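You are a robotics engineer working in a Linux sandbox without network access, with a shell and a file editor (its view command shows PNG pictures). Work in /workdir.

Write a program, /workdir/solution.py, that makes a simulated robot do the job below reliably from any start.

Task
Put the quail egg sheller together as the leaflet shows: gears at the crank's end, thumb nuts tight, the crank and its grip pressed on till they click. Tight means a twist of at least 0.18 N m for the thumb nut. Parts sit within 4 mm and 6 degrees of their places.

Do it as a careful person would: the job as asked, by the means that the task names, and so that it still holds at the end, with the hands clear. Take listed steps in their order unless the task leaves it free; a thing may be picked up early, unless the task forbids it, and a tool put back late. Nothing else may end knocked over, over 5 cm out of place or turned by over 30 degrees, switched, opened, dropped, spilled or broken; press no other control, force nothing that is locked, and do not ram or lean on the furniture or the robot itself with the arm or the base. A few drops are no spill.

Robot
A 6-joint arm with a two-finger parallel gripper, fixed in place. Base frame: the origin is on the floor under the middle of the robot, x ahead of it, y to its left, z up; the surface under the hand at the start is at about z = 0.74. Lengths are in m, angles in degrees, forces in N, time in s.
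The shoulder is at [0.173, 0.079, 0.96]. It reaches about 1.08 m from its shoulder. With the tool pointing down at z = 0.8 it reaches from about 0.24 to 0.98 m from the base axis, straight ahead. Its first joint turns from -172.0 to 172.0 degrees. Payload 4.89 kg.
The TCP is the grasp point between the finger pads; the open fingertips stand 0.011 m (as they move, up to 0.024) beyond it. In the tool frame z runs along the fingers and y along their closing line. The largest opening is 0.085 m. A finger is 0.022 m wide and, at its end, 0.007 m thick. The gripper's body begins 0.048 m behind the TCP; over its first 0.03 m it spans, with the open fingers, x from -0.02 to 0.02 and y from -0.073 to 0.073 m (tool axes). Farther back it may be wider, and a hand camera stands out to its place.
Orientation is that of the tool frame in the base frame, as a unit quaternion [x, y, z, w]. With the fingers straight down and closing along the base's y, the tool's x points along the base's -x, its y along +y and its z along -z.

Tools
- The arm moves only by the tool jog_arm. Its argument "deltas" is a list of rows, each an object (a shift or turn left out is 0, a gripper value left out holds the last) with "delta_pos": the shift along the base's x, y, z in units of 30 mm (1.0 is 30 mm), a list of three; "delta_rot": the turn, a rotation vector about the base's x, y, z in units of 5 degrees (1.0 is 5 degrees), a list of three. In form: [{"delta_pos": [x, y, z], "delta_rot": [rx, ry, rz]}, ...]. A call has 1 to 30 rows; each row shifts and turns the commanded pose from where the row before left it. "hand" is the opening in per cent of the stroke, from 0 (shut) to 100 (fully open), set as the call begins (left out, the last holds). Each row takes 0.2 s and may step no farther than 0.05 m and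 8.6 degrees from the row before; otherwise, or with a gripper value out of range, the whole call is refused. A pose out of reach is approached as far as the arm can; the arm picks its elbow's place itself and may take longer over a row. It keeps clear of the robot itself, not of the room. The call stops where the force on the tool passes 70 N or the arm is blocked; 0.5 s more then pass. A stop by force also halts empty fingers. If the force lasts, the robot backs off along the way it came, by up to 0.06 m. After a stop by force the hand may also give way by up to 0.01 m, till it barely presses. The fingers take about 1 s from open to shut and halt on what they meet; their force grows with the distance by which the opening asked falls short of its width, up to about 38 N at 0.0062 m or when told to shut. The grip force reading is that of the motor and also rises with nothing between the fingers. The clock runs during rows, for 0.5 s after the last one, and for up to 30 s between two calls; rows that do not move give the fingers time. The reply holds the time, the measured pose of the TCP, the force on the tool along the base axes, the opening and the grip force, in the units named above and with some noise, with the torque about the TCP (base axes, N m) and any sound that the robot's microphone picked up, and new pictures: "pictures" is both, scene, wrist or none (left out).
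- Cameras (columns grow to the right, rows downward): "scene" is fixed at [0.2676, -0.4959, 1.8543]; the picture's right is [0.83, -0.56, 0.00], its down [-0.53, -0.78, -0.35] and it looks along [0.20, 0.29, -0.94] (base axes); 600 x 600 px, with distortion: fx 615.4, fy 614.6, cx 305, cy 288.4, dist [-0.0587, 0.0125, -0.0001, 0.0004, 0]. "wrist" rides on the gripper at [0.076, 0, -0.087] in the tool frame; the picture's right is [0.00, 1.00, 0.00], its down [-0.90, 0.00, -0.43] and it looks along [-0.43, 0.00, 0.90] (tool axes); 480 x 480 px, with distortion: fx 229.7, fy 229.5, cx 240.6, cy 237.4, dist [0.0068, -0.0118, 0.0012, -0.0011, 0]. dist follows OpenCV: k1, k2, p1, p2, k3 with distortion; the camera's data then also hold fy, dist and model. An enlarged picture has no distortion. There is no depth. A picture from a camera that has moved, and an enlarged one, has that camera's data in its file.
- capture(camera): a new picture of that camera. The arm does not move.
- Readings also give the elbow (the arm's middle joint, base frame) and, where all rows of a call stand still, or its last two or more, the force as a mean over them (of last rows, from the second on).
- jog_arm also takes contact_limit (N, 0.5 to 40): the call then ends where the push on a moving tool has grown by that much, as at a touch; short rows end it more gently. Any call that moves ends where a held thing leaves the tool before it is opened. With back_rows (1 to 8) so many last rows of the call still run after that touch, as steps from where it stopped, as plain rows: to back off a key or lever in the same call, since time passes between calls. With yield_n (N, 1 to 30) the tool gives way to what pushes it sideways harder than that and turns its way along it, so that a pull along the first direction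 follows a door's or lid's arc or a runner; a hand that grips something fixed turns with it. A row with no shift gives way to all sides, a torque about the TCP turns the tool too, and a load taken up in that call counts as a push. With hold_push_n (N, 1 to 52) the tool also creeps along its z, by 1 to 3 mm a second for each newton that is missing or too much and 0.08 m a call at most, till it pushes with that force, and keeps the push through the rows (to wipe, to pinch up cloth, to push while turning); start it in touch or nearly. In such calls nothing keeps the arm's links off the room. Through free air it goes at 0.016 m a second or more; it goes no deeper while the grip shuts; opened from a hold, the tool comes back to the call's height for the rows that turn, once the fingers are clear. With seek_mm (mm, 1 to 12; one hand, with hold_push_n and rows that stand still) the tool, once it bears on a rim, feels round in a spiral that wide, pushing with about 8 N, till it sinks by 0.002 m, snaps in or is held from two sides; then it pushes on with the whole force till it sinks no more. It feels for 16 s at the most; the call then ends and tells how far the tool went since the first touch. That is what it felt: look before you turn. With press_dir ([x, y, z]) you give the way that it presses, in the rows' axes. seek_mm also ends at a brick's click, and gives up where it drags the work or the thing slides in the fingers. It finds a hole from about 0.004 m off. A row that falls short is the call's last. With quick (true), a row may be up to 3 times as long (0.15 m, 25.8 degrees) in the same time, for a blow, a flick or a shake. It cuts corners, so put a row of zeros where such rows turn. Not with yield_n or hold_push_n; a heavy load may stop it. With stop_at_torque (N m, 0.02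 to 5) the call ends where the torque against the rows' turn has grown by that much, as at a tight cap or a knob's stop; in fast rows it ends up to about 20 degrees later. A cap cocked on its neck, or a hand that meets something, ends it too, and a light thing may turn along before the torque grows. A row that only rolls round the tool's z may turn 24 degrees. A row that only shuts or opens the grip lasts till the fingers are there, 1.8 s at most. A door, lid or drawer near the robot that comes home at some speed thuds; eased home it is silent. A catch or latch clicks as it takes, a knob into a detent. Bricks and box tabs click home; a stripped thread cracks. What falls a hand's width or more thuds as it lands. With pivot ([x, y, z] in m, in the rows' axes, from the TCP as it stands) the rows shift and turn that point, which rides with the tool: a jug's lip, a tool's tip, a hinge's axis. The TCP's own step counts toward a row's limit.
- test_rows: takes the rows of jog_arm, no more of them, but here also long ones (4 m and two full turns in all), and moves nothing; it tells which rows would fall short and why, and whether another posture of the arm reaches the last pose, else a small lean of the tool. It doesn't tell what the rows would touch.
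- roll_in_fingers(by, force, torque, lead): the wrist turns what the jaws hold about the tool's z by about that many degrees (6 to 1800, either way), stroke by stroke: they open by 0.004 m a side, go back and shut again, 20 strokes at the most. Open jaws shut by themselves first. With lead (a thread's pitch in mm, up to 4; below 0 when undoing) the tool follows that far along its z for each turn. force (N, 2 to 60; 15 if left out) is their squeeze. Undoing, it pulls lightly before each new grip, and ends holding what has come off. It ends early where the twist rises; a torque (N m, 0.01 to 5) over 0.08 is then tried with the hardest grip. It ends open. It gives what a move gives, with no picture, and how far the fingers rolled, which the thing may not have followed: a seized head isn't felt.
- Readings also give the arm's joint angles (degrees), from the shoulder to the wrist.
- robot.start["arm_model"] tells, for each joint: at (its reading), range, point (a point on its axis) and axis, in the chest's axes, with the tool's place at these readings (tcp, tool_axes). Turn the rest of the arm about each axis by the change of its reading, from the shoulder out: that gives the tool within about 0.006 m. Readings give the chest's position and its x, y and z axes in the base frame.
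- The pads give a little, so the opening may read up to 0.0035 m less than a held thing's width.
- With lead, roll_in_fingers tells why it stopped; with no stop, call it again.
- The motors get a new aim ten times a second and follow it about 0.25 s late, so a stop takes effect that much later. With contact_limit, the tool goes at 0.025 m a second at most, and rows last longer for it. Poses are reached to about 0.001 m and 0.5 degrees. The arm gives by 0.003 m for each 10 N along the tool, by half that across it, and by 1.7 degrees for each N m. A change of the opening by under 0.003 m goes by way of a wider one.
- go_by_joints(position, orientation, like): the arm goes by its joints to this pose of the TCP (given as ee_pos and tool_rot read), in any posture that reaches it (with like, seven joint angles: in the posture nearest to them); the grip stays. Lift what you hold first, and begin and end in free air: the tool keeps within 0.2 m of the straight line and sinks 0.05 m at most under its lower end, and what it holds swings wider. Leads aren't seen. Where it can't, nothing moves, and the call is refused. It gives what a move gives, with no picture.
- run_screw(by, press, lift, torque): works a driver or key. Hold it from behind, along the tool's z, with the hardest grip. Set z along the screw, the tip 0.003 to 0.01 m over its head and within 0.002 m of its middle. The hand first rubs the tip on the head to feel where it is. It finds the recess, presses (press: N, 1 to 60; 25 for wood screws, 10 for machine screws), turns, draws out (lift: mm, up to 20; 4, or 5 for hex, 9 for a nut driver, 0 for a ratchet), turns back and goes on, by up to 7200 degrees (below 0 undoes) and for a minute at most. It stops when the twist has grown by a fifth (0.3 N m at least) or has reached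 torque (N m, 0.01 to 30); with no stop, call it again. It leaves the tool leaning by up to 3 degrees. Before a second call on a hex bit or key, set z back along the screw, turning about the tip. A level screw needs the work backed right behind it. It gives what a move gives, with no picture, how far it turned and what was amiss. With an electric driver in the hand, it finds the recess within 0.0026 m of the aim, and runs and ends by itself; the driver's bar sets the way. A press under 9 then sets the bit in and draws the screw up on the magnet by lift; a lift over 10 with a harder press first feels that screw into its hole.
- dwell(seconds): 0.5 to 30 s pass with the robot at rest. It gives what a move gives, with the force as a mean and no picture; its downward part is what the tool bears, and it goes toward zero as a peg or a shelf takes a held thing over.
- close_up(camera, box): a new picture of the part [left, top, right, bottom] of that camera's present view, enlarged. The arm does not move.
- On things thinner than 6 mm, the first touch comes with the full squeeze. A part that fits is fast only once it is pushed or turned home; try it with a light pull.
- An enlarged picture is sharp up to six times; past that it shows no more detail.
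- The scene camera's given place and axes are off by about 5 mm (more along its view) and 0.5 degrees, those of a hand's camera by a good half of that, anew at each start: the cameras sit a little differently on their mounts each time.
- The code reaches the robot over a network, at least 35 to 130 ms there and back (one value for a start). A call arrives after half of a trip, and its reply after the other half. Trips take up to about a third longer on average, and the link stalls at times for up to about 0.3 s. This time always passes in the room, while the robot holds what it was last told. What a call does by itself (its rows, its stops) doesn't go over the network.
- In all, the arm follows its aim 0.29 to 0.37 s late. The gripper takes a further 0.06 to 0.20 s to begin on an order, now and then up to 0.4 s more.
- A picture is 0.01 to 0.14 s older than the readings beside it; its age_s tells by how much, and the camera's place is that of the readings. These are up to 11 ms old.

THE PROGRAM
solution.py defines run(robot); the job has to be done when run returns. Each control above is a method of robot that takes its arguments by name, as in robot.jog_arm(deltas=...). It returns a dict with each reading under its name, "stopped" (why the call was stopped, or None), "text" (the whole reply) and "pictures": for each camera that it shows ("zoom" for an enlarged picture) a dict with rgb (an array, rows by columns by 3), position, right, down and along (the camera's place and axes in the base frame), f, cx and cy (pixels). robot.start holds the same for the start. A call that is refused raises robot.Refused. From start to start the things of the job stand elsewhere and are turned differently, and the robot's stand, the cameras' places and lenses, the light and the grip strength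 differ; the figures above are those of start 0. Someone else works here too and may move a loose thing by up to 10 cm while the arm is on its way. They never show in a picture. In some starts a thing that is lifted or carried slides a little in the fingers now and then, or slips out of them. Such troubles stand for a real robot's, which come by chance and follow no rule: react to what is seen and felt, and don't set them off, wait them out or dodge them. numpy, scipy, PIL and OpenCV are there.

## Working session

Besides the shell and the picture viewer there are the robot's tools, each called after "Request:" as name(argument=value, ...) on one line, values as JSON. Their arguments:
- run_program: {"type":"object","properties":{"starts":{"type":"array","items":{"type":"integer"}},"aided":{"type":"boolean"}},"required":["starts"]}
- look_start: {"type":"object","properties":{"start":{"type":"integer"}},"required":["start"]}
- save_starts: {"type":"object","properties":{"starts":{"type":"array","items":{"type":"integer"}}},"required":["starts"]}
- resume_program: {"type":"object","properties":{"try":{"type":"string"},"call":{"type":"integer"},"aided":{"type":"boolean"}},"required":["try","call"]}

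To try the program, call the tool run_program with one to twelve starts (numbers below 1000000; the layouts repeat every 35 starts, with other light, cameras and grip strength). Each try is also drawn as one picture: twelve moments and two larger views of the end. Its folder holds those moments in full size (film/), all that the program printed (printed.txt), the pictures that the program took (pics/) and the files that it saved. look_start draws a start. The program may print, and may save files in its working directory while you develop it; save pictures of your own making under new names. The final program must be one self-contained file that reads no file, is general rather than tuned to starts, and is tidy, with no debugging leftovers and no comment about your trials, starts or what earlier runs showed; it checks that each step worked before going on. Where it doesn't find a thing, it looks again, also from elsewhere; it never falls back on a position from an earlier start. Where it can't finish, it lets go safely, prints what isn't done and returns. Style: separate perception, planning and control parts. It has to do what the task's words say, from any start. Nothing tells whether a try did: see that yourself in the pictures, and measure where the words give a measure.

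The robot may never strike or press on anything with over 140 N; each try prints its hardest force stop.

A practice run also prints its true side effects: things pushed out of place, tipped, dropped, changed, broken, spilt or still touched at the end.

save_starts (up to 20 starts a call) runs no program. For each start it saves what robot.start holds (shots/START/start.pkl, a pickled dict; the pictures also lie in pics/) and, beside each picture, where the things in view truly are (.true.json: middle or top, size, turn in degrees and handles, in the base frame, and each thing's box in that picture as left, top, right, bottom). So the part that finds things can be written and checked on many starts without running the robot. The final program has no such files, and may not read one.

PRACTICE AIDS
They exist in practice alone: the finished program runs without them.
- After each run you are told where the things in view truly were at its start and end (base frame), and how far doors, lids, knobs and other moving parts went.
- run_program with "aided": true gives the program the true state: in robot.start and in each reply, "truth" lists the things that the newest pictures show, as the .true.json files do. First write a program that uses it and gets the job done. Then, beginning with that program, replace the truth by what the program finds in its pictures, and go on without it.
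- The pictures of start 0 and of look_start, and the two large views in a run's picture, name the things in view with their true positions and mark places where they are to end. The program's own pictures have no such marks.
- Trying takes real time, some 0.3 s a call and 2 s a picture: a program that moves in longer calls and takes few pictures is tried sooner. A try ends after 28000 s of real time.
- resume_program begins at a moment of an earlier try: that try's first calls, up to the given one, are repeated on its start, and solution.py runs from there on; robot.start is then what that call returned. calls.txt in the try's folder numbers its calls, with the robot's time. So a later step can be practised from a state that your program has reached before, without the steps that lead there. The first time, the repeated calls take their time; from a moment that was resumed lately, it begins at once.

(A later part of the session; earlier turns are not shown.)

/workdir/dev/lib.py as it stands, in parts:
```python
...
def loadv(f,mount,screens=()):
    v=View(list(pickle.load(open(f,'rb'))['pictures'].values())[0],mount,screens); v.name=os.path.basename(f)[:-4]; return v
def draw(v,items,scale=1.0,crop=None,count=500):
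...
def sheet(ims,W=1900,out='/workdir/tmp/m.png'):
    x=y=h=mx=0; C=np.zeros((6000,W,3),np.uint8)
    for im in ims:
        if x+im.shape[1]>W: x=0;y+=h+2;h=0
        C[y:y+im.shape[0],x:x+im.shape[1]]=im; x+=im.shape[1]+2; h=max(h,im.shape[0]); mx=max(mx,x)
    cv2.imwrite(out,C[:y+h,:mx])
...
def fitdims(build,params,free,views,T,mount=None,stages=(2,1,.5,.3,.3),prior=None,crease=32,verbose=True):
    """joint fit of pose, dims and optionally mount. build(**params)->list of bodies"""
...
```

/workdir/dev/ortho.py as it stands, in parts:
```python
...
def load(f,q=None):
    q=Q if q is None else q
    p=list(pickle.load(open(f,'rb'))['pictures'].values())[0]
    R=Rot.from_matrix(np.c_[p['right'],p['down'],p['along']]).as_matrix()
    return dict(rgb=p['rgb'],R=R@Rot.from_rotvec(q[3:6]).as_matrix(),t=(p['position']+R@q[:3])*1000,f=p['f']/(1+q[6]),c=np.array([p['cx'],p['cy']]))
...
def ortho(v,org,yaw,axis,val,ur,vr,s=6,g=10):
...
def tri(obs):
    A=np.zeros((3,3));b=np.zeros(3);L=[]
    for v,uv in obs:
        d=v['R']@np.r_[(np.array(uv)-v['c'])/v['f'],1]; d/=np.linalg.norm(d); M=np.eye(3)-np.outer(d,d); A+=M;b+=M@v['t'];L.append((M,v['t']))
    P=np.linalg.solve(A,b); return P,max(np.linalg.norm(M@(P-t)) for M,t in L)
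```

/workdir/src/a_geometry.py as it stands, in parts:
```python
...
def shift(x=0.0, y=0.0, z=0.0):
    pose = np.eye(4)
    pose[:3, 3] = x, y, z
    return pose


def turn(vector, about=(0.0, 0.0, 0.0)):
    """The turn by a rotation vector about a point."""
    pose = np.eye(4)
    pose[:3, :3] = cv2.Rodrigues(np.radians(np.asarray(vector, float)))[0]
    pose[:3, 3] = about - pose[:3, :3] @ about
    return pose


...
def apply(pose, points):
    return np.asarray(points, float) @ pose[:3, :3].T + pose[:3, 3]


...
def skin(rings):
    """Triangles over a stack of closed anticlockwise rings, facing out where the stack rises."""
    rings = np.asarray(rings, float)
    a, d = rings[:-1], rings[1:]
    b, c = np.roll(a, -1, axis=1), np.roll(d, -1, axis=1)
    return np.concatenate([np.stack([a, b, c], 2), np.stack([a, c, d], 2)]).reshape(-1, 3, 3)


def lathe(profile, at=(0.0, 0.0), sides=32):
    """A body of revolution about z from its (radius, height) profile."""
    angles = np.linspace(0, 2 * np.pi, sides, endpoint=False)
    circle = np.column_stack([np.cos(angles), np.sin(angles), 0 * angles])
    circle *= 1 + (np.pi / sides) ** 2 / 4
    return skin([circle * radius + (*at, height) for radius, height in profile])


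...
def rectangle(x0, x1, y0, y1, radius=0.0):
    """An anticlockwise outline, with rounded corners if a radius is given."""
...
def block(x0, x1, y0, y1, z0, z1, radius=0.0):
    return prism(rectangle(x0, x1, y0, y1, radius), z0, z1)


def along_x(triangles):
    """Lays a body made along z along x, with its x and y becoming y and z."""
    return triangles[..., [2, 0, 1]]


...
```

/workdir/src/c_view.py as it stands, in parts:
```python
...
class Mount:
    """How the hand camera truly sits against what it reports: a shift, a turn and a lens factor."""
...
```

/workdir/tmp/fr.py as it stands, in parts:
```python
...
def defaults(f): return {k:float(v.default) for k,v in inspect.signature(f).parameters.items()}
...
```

View /workdir/tmp/m.png

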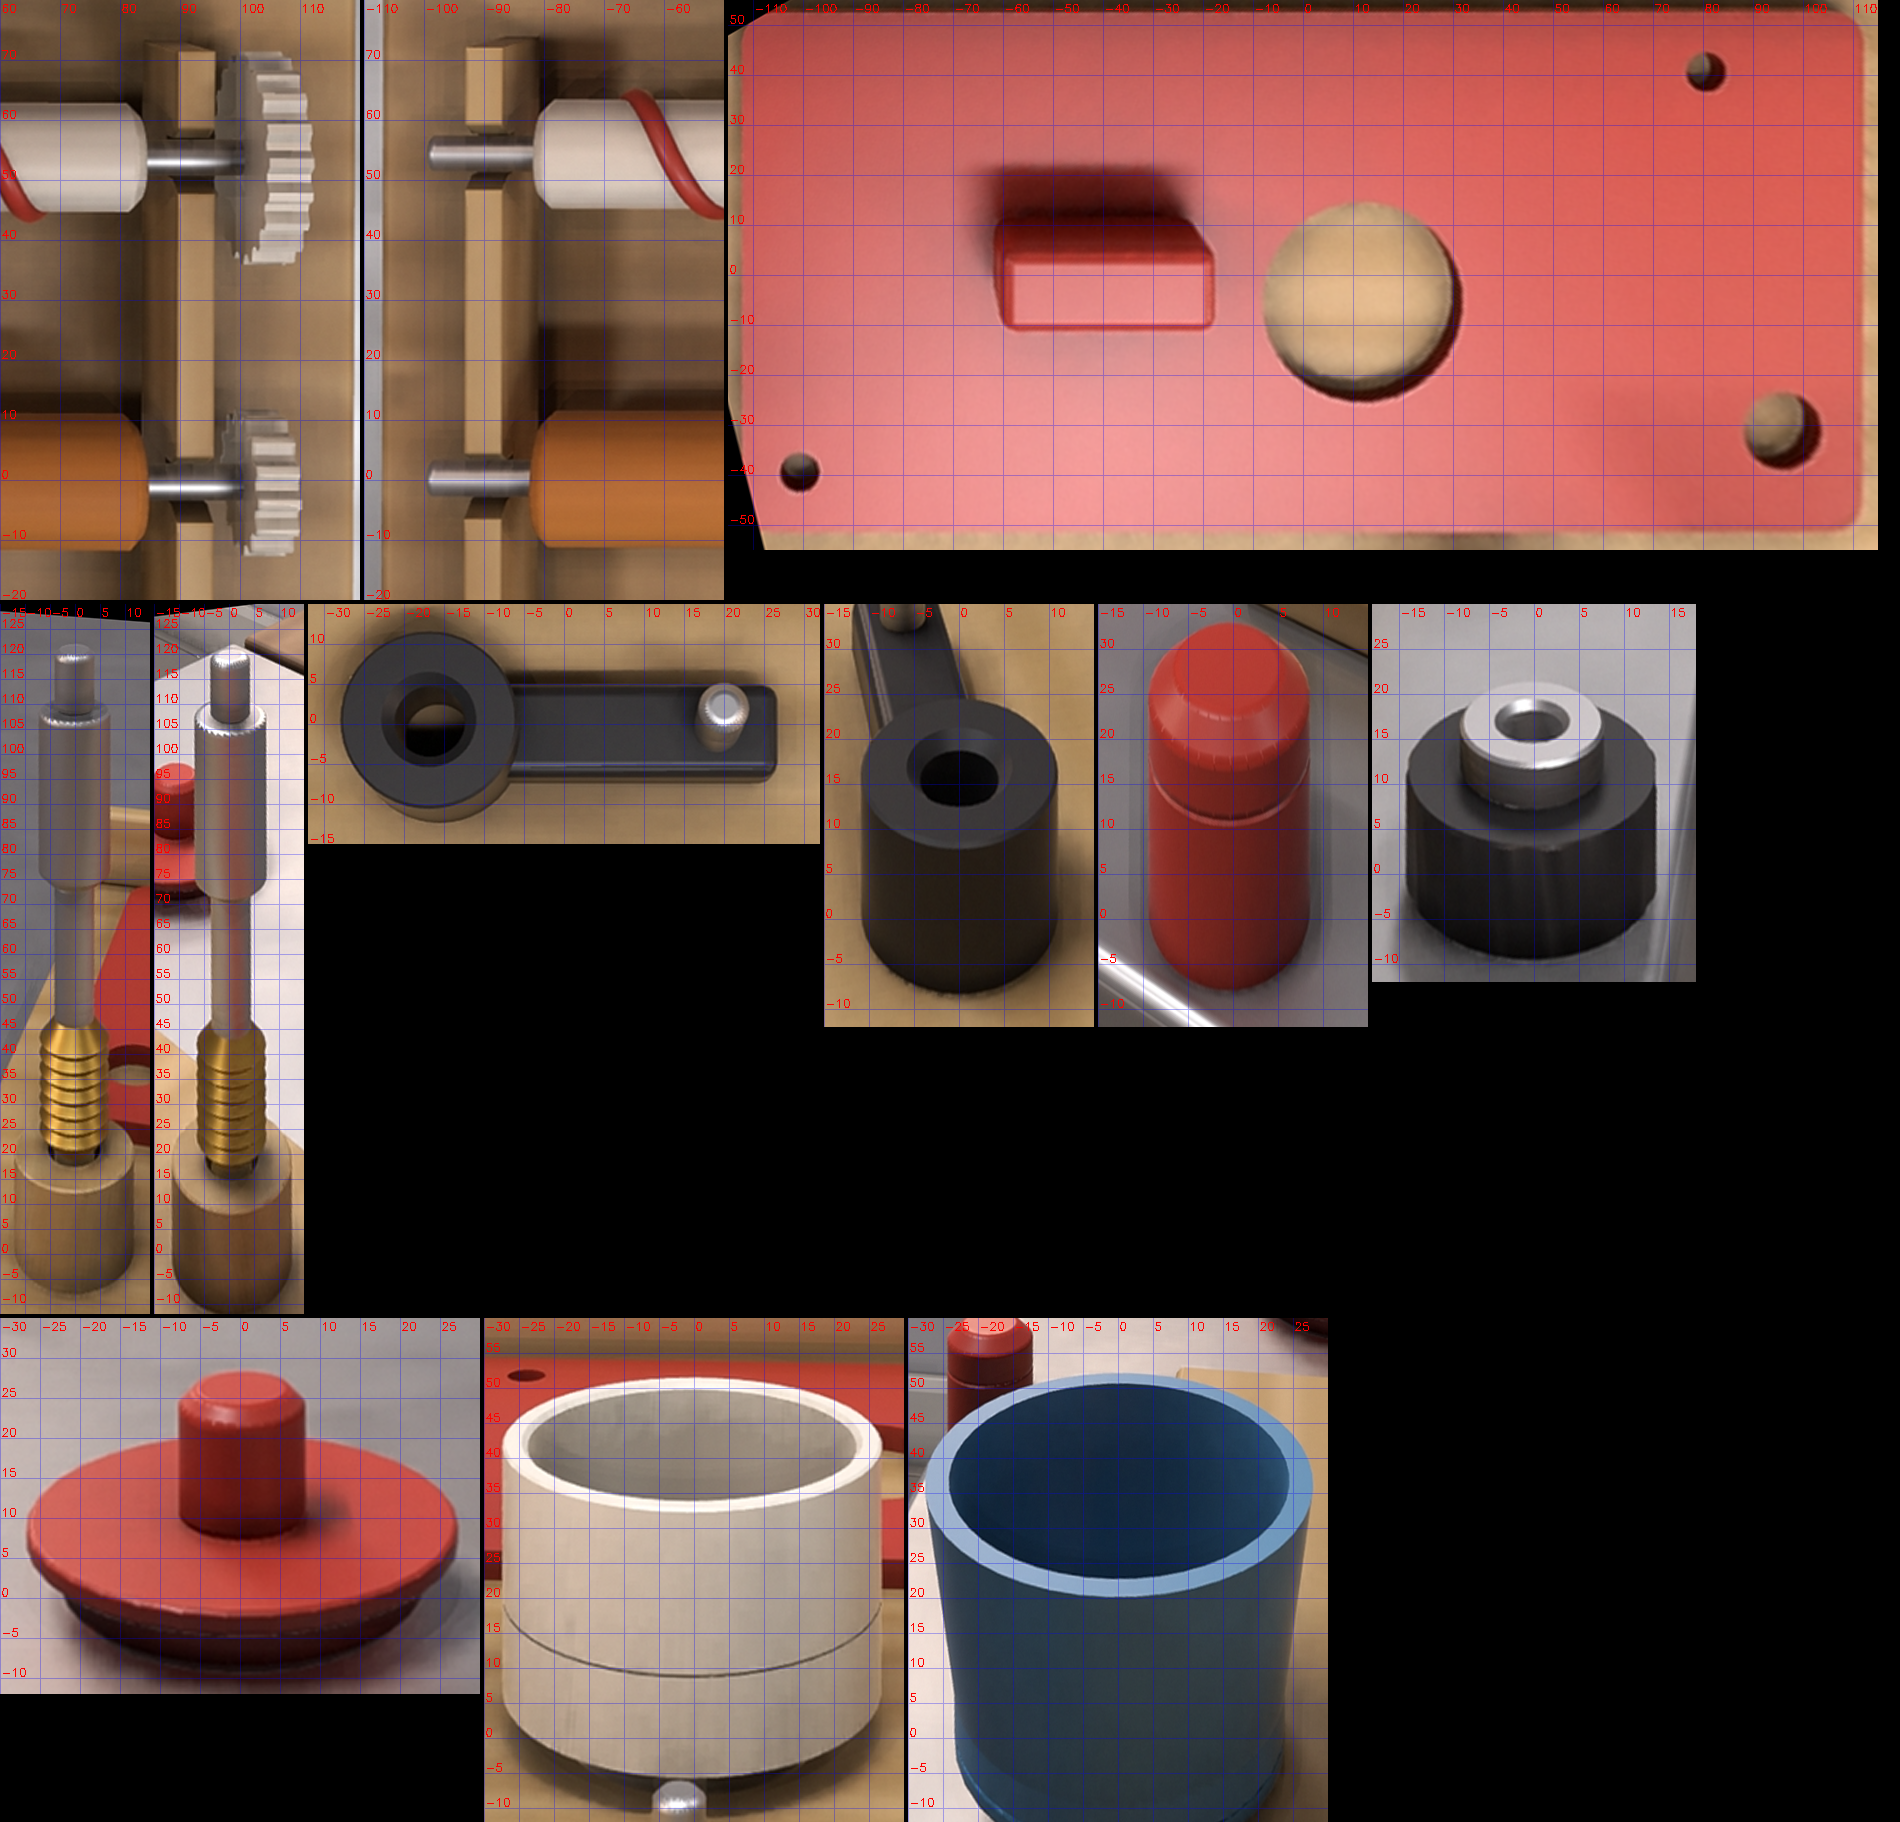

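```bash
cd /workdir; cat > tmp/parts.py <<'E'
import sys; sys.path.insert(0,'tmp')
from fr import *
def roller(r=11,h=83,c=2,e=-100,g0=99.5,g1=106,gr=10.8,t=108):
    return [along_x(lathe([(0,e),(3,e),(3,-h),(r-c,-h),(r,-h+c),(r,h-c),(r-c,h),(3,h),(3,g0),(gr,g0),(gr,g1),(3,g1),(3,t),(0,t)],sides=24))]
def cover(x0=-101.5,x1=121.5,y=51.5,t=5,rad=6,hx=22,hy=-6,hr=20,sr=4,wx=106,wy=-31.6,wr=7.7,k0=-52,k1=-12,ky=8,kz=25,stx=90.5,sty=40):
    L=[block(x0,x1,-y,y,0,t,rad),block(k0,k1,-ky,ky,t,kz,2.5)]
    for r,at in((hr,(hx,hy)),(sr,(stx,sty)),(sr,(-stx,-sty)),(wr,(wx,wy))): L.append(lathe([(r,t),(r,0)],at))
    return L
def pan(l=82,w=29,h=18,rad=7,th=1.5,b=2):
    ring=lambda d,z: np.c_[rectangle(-l+d,l-d,-w+d,w-d,rad-d),np.full(24,z)]
    return [skin([ring(0,b),ring(0,h),ring(th,h),ring(th,b)])]
def pane(l=83,t=1.5,h=80): return [block(-l,l,-t,t,0,h)]
def shaft(r=4,R=7,a=24,b=42,c=47,d=76,e=108,t=120): return [lathe([(0,0),(r,0),(r,a-3),(R,a),(R,b),(r,c),(r,d-3),(R,d),(R,e),(r,e),(r,t-1),(r-1,t),(0,t)],sides=24)]
def crank(R=10.5,h=16,hr=6,w=6,l=44,ah=8,px=37,pr=3,ph=25): return [lathe([(0,0),(R,0),(R,h),(hr,h),(4.3,h-2),(0,h-2)]),block(8.5,l,-w,w,0,ah,2),lathe([(pr,ah),(pr,ph-1),(pr-1,ph),(0,ph)],(px,0),16)]
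def grip(r=9,a=23.5,t=27,rt=5.7): return [lathe([(0,0),(r,0),(r,a),(rt,t),(0,t)])]
def nut(r=13.8,c=8,ch=5,t=17,hr=4,hb=4.2): return [lathe([(0,1),(3,1),(hb,0),(c,0),(c,ch),(r,ch),(r,t),(hr,t),(3,t-1),(0,t-1)])]
def stopper(R=27,r=23,a=6,b=9,k=8,kt=24,t=26,kr=5.7): return [lathe([(0,0),(r-1.5,0),(r,2),(r,a),(R,a),(R,b),(k,b),(k,kt),(kr,t),(0,t)],sides=40)]
def hopper(R=27,r=19.3,a=6,t=42,ri=23.5,m=20,rb=17,ct=2,cw=1.5): return [lathe([(rb,0),(r,0),(r,a),(R,a),(R,t),(ri+cw,t),(ri,t-ct),(ri,m),(rb,a),(rb,0)],sides=40)]
def catcher(R=27.3,r=23.5,a=8,t=38,ri=24,fl=3,rf=20.5): return [lathe([(0,0),(r-1.5,0),(r,2),(r,a),(R,t),(ri,t),(rf,fl),(0,fl)],sides=40)]
m=Mount(); m.offset,m.lens=pickle.load(open('data/m1.pk','rb'))
def VS(*pats): return [loadv(f,m) for p in pats for f in sorted(glob.glob(f'data/s1b/{p}.pkl'))]
r90=turn([0,0,-90]); flat=[9,9,.001,.001,.001,9]; rnd=[9,9,.001,.001,.001,.001]
J={'roller':(roller,{},VS('L[0-4]','L?g','L?e'),shift(527,185,771)@r90,None,()),
'spiral':(roller,dict(r=9,gr=16),VS('L[0-4]','L?g','L?e'),shift(581,185,771)@r90,None,()),
'cover':(cover,{},VS('R[0-4]','R?c'),shift(685.3,-415,750)@r90,flat,()),
'pan':(pan,{},VS('L[0-4]','L?p'),shift(644,180,750)@r90,flat,()),
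'pane':(pane,{},VS('L[0-4]','L?p'),shift(697,179,750)@r90,None,()),
'shaft':(shaft,{},VS('R?w'),shift(600,-523,750),[9,9,.001,9,9,.001],()),
'crank':(crank,{},VS('S[023]c'),shift(518,-425,750)@r90,flat,()),
'grip':(grip,{},VS('S[012]g'),shift(413,-530,740),rnd,()),
'nut':(nut,{},VS('S[013]n'),shift(500,-354,750),rnd,('c','hb')),
'nut2':(nut,{},VS('S?m'),shift(417,-387,757)@turn([180,0,0]),[9,9,9,.001,.001,.001],('hr',)),
'stopper':(stopper,{},VS('S?s'),shift(489,-610,740),rnd,()),
'hopper':(hopper,{},VS('S?h','R?w'),shift(583,-463,750),rnd,()),
'catcher':(catcher,{},VS('S?b'),shift(453,-444,750),[9,9,9,.001,.001,.001],())}
if __name__=='__main__':
  ims=[]
  for n,(f,o,views,T,prior,fix) in J.items():
    P=defaults(f); P.update(o); print('==',n)
    T,_,sh,tr=fitdims(f,P,[],views,T,None,stages=(1,.5),prior=prior,verbose=False)
    T,P,sh,tr=fitdims(f,P,[k for k in P if k not in fix],views,T,None,stages=(.6,.4,.3,.2),prior=prior)
    ims+=[draw(views[i],[(sh,T)],crop=310) for i in (1,-1)]
  sheet(ims)
E
python3 tmp/parts.py
```

```text
== roller
rms 0.249 support 0.49 [527.14 184.51 771.26] yaw -90.17 z[-4.29 -0.   57.14]
{'r': 10.97, 'h': 81.61, 'c': 1.86, 'e': -99.95, 'g0': 98.35, 'g1': 105.25, 'gr': 11.7, 't': 107.97}
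== spiral
rms 0.231 support 0.5 [581.17 184.41 771.4 ] yaw -90.19 z[ 1.71 -0.   57.27]
{'r': 9.02, 'h': 81.61, 'c': 1.81, 'e': -99.83, 'g0': 98.34, 'g1': 105.4, 'gr': 17.35, 't': 108.09}
== cover
rms 0.273 support 0.62 [ 685.66 -415.02  750.  ] yaw -89.98 z[-0.   0.  57.3]
{'x0': -102.08, 'x1': 122.09, 'y': 52.17, 't': 5.1, 'rad': 6.52, 'hx': 22.02, 'hy': -6.02, 'hr': 19.97, 'sr': 3.62, 'wx': 106.12, 'wy': -31.84, 'wr': 7.54, 'k0': -51.51, 'k1': -12.66, 'ky': 6.58, 'kz': 24.89, 'stx': 90.7, 'sty': 40.1}
== pan
rms 0.301 support 0.51 [644.51 178.41 750.  ] yaw -90.29 z[ 0.   0.  57.3]
{'l': 80.85, 'w': 27.84, 'h': 16.83, 'rad': 2.18, 'th': -0.02, 'b': 0.42}
== pane
rms 0.209 support 0.67 [696.95 178.95 751.29] yaw -90.04 z[-0.05 -0.06 57.3 ]
{'l': 82.87, 't': 1.33, 'h': 79.18}
== shaft
rms 0.151 support 0.54 [ 600.52 -523.15  750.  ] yaw -0.00 z[-0.21 -0.02 57.3 ]
{'r': 3.96, 'R': 7.07, 'a': 24.87, 'b': 41.86, 'c': 46.93, 'd': 76.36, 'e': 108.42, 't': 120.62}
== crank
rms 0.109 support 0.64 [ 518.17 -425.28  750.  ] yaw -89.87 z[-0.   0.  57.3]
{'R': 10.81, 'h': 16.53, 'hr': 5.84, 'w': 5.36, 'l': 43.69, 'ah': 9.0, 'px': 36.03, 'pr': 2.95, 'ph': 25.54}
== grip
rms 0.119 support 0.6 [ 413.11 -530.59  740.01] yaw -0.00 z[-0.  -0.  57.3]
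{'r': 8.95, 'a': 24.3, 't': 27.62, 'rt': 6.28}
== nut
rms 0.123 support 0.6 [ 500.06 -354.11  750.  ] yaw 0.00 z[ 0.  -0.  57.3]
{'r': 13.68, 'ch': 5.7, 't': 17.68, 'hr': 4.1}
== nut2
rms 0.114 support 0.7 [ 417.28 -387.4   757.46] yaw 0.00 z[  0.    0.  -57.3]
{'r': 13.73, 'c': 7.74, 'ch': 5.07, 't': 16.96, 'hb': 4.13}
== stopper
rms 0.121 support 0.53 [ 489.21 -610.63  740.  ] yaw 0.00 z[-0.   0.  57.3]
{'R': 26.84, 'r': 20.61, 'a': 8.46, 'b': 10.54, 'k': 7.9, 'kt': 24.41, 't': 26.78, 'kr': 6.25}
== hopper
rms 0.148 support 0.61 [ 583.27 -463.27  750.  ] yaw -0.00 z[ 0.  -0.  57.3]
{'R': 27.02, 'r': 16.3, 'a': 7.63, 't': 42.06, 'ri': 23.35, 'm': 20.01, 'rb': 16.2, 'ct': 2.71, 'cw': 0.07}
== catcher
rms 0.101 support 0.79 [ 453.17 -444.26  750.17] yaw -0.00 z[-0.  -0.  57.3]
{'R': 27.49, 'r': 23.48, 'a': 9.51, 't': 38.38, 'ri': 24.14, 'fl': 5.28, 'rf': 20.41}
```

View /workdir/tmp/m.png

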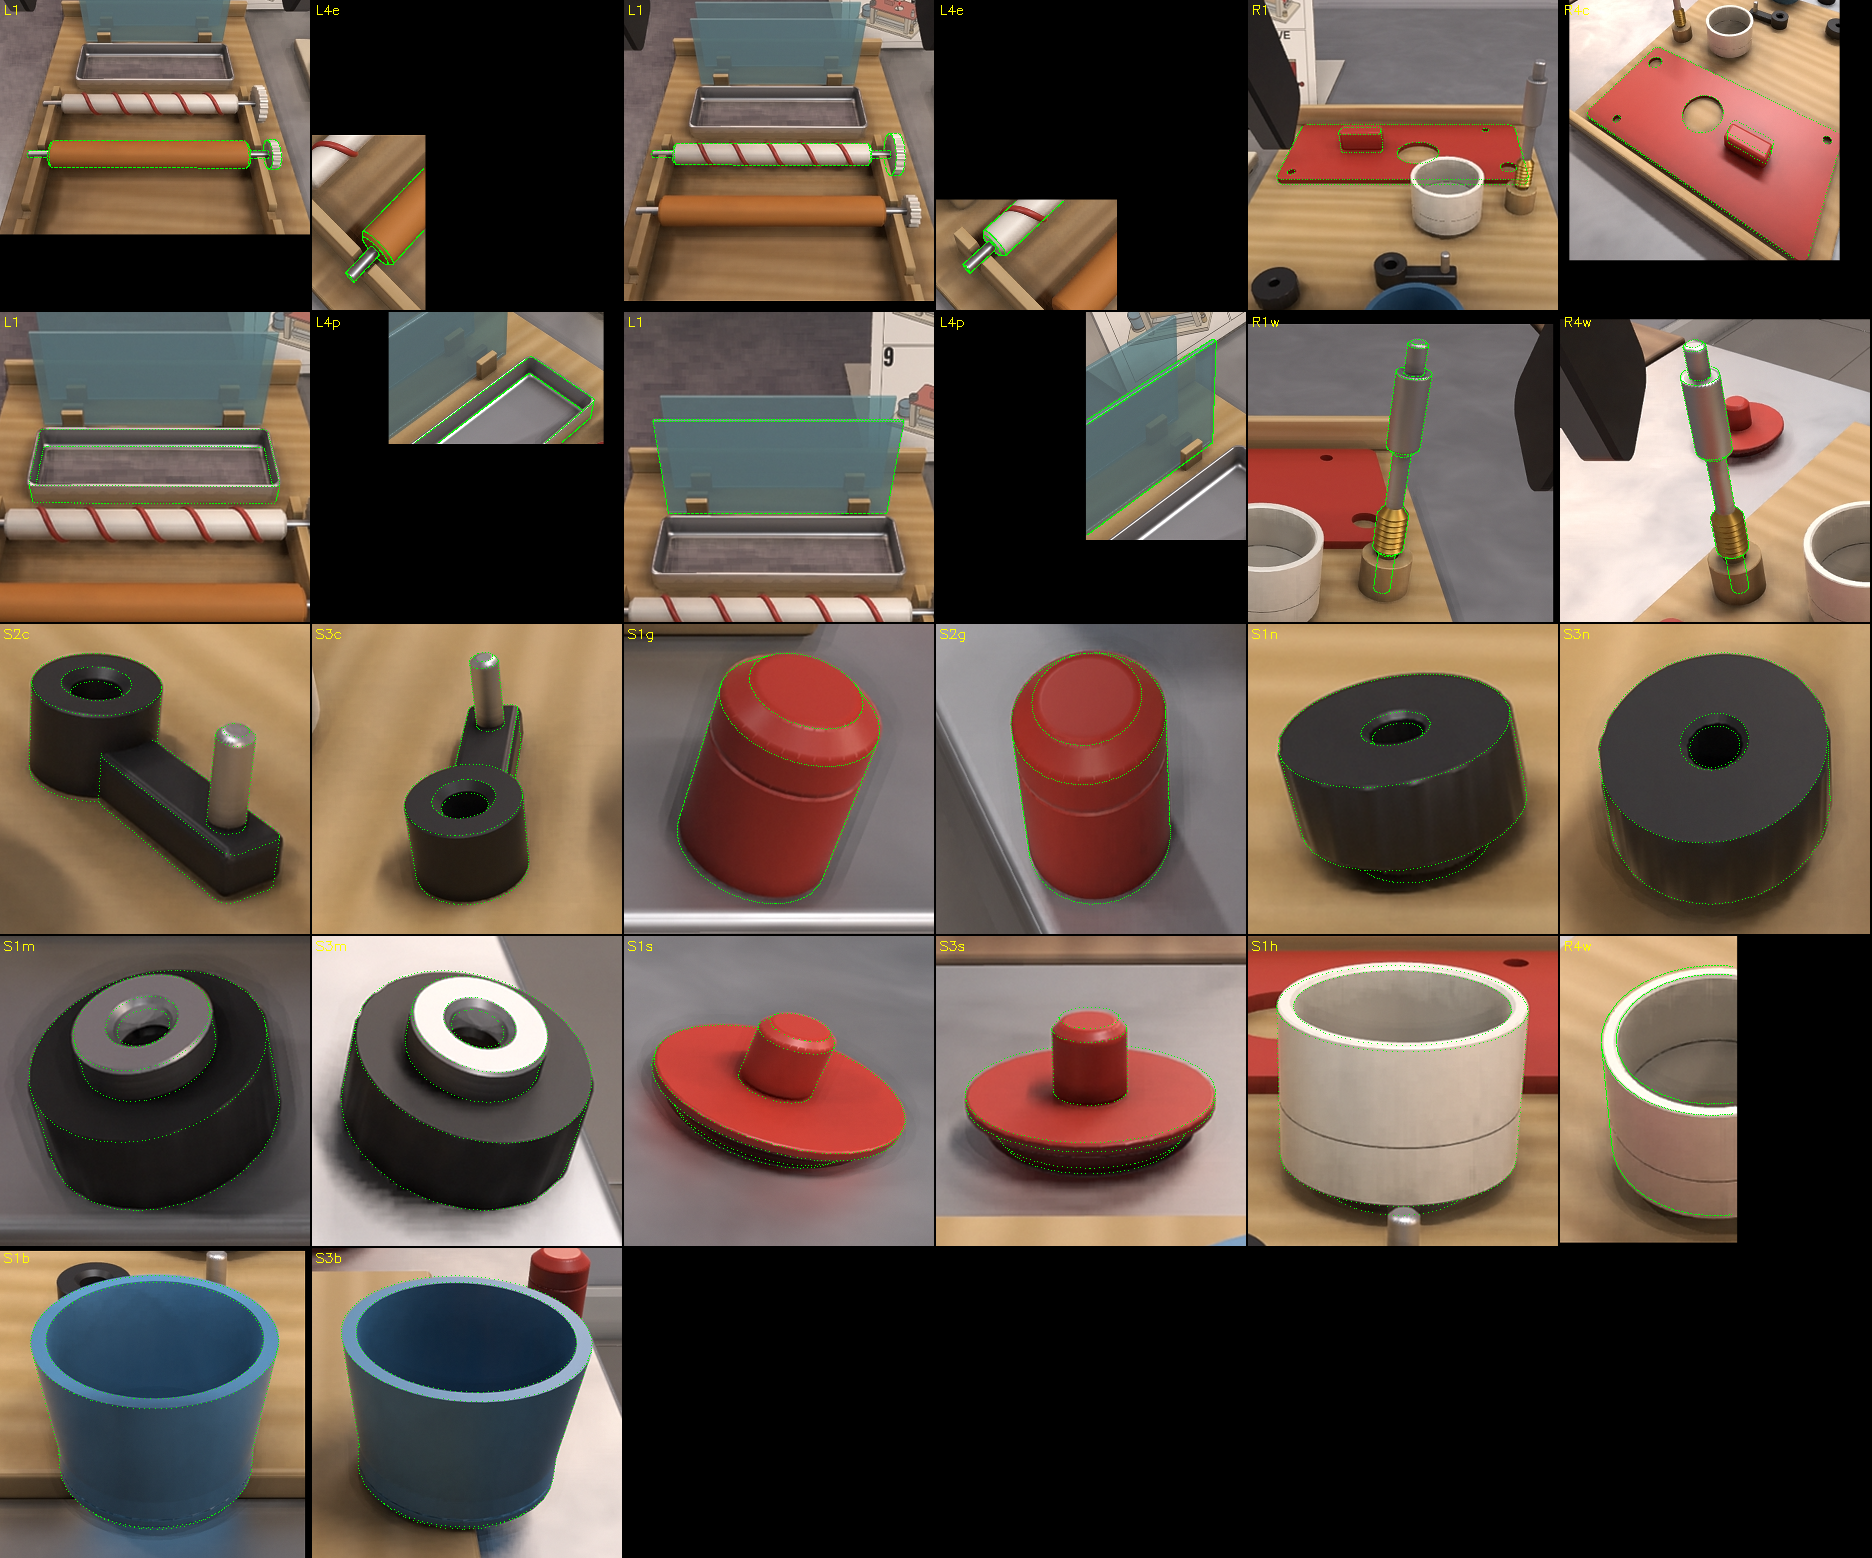

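```bash
cd /workdir; cat > tmp/t.py <<'E'
import sys; sys.path.insert(0,'dev')
from ortho import *
o,l=pickle.load(open('data/m1.pk','rb')); q=np.r_[o[:3,3]/1000,Rot.from_matrix(o[:3,:3]).as_rotvec(),1/l-1]
# nominal mount from all starts
A=[];B=[]
for s in range(35):
    d=pickle.load(open(f'shots/{s}/start.pkl','rb')); w=d['pictures']['wrist']; R=Rot.from_quat(d['tool_rot']).inv()
    A.append(R.apply(w['position']-d['ee_pos'])*1000); B.append(np.r_[R.apply(w['along']),R.apply(w['right'])])
print(np.mean(A,0),np.std(A,0),np.mean(B,0).round(4),np.std(B,0).round(4))
ims=[]
for n,ax in (('sc100','x'),('sc30','x'),('sc0','x'),('side0','y')):
    r=pickle.load(open(f'data/s1c/{n}.pkl','rb')); v=load(f'data/s1c/{n}.pkl',np.zeros(7)); R=Rot.from_quat(r['pose'][1]).as_matrix()
    v['t']=R.T@(v['t']-1000*np.array(r['pose'][0])); v['R']=R.T@v['R']; print(v['t'])
    ims.append(ortho(v,np.zeros(3),0,ax,0,(-85,85) if ax=='x' else(-90,130),(-170,40),s=3.6))
V=lambda n: load(f'data/s1a/{n}.pkl',q)
a,b=V('fr4'),V('fr5'); 
sift=cv2.SIFT_create(); g0=load('data/s1c/gz100.pkl',q); P=[]
for a,b in ((g0,V('fr1')),(g0,V('fr4')),(g0,V('fr5'))):
    ka,da=sift.detectAndCompute(a['rgb'],None);kb,db=sift.detectAndCompute(b['rgb'],None)
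    for x,y in cv2.BFMatcher().knnMatch(da,db,k=2):
        if x.distance<.75*y.distance:
            p,e=tri([(a,ka[x.queryIdx].pt),(b,kb[x.trainIdx].pt)])
            if e<.5 and 700<p[0]<1000 and 740<p[2]<1100: P.append(p)
P=np.array(P); 
for i in range(4):
    c=np.linalg.lstsq(np.c_[P[:,:2],P[:,0]*0+1],P[:,2],rcond=None)[0]; r=abs(np.c_[P[:,:2],P[:,0]*0+1]@c-P[:,2]); P=P[r<max(2,2*np.median(r))]
print(len(P),c,np.degrees(np.arctan(c[0])))
v=load('data/s1c/g100.pkl',q)
for x,y in((112,217),(262,219),(92,101),(290,102)):
    d=v['R']@np.r_[(479-np.array([x,y])/.8-v['c'])/v['f'],1]; n=np.r_[c[:2],-1]; print(v['t']-d*(n@v['t']+c[2])/(n@d))
sheet(ims)
E
python3 tmp/t.py
```

```text
[ 7.63171380e+01  1.05371164e-02 -8.69543074e+01] [0.21713999 0.21840484 0.3138212 ] [-4.304e-01 -0.000e+00  9.027e-01  1.000e-04  1.000e+00  1.000e-04] [0.0008 0.0007 0.0004 0.0008 0.     0.0009]
[-850.16624252 -147.02867429 -544.63583156]
[-850.16624252 -147.02867429 -544.63583156]
[-850.16624252 -147.02867429 -544.63583156]
[-142.97693618  848.83252907 -548.86624355]
61 [ 1.75109336e+00  1.37408268e-02 -6.06745864e+02] 60.270531689271785
[773.24394415 102.80758965 748.6891311 ]
[ 771.83579701 -334.23647985  740.21798714]
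[ 921.25590061   95.08684687 1007.76579544]
[ 923.39795914 -349.59402943 1005.40645701]
```

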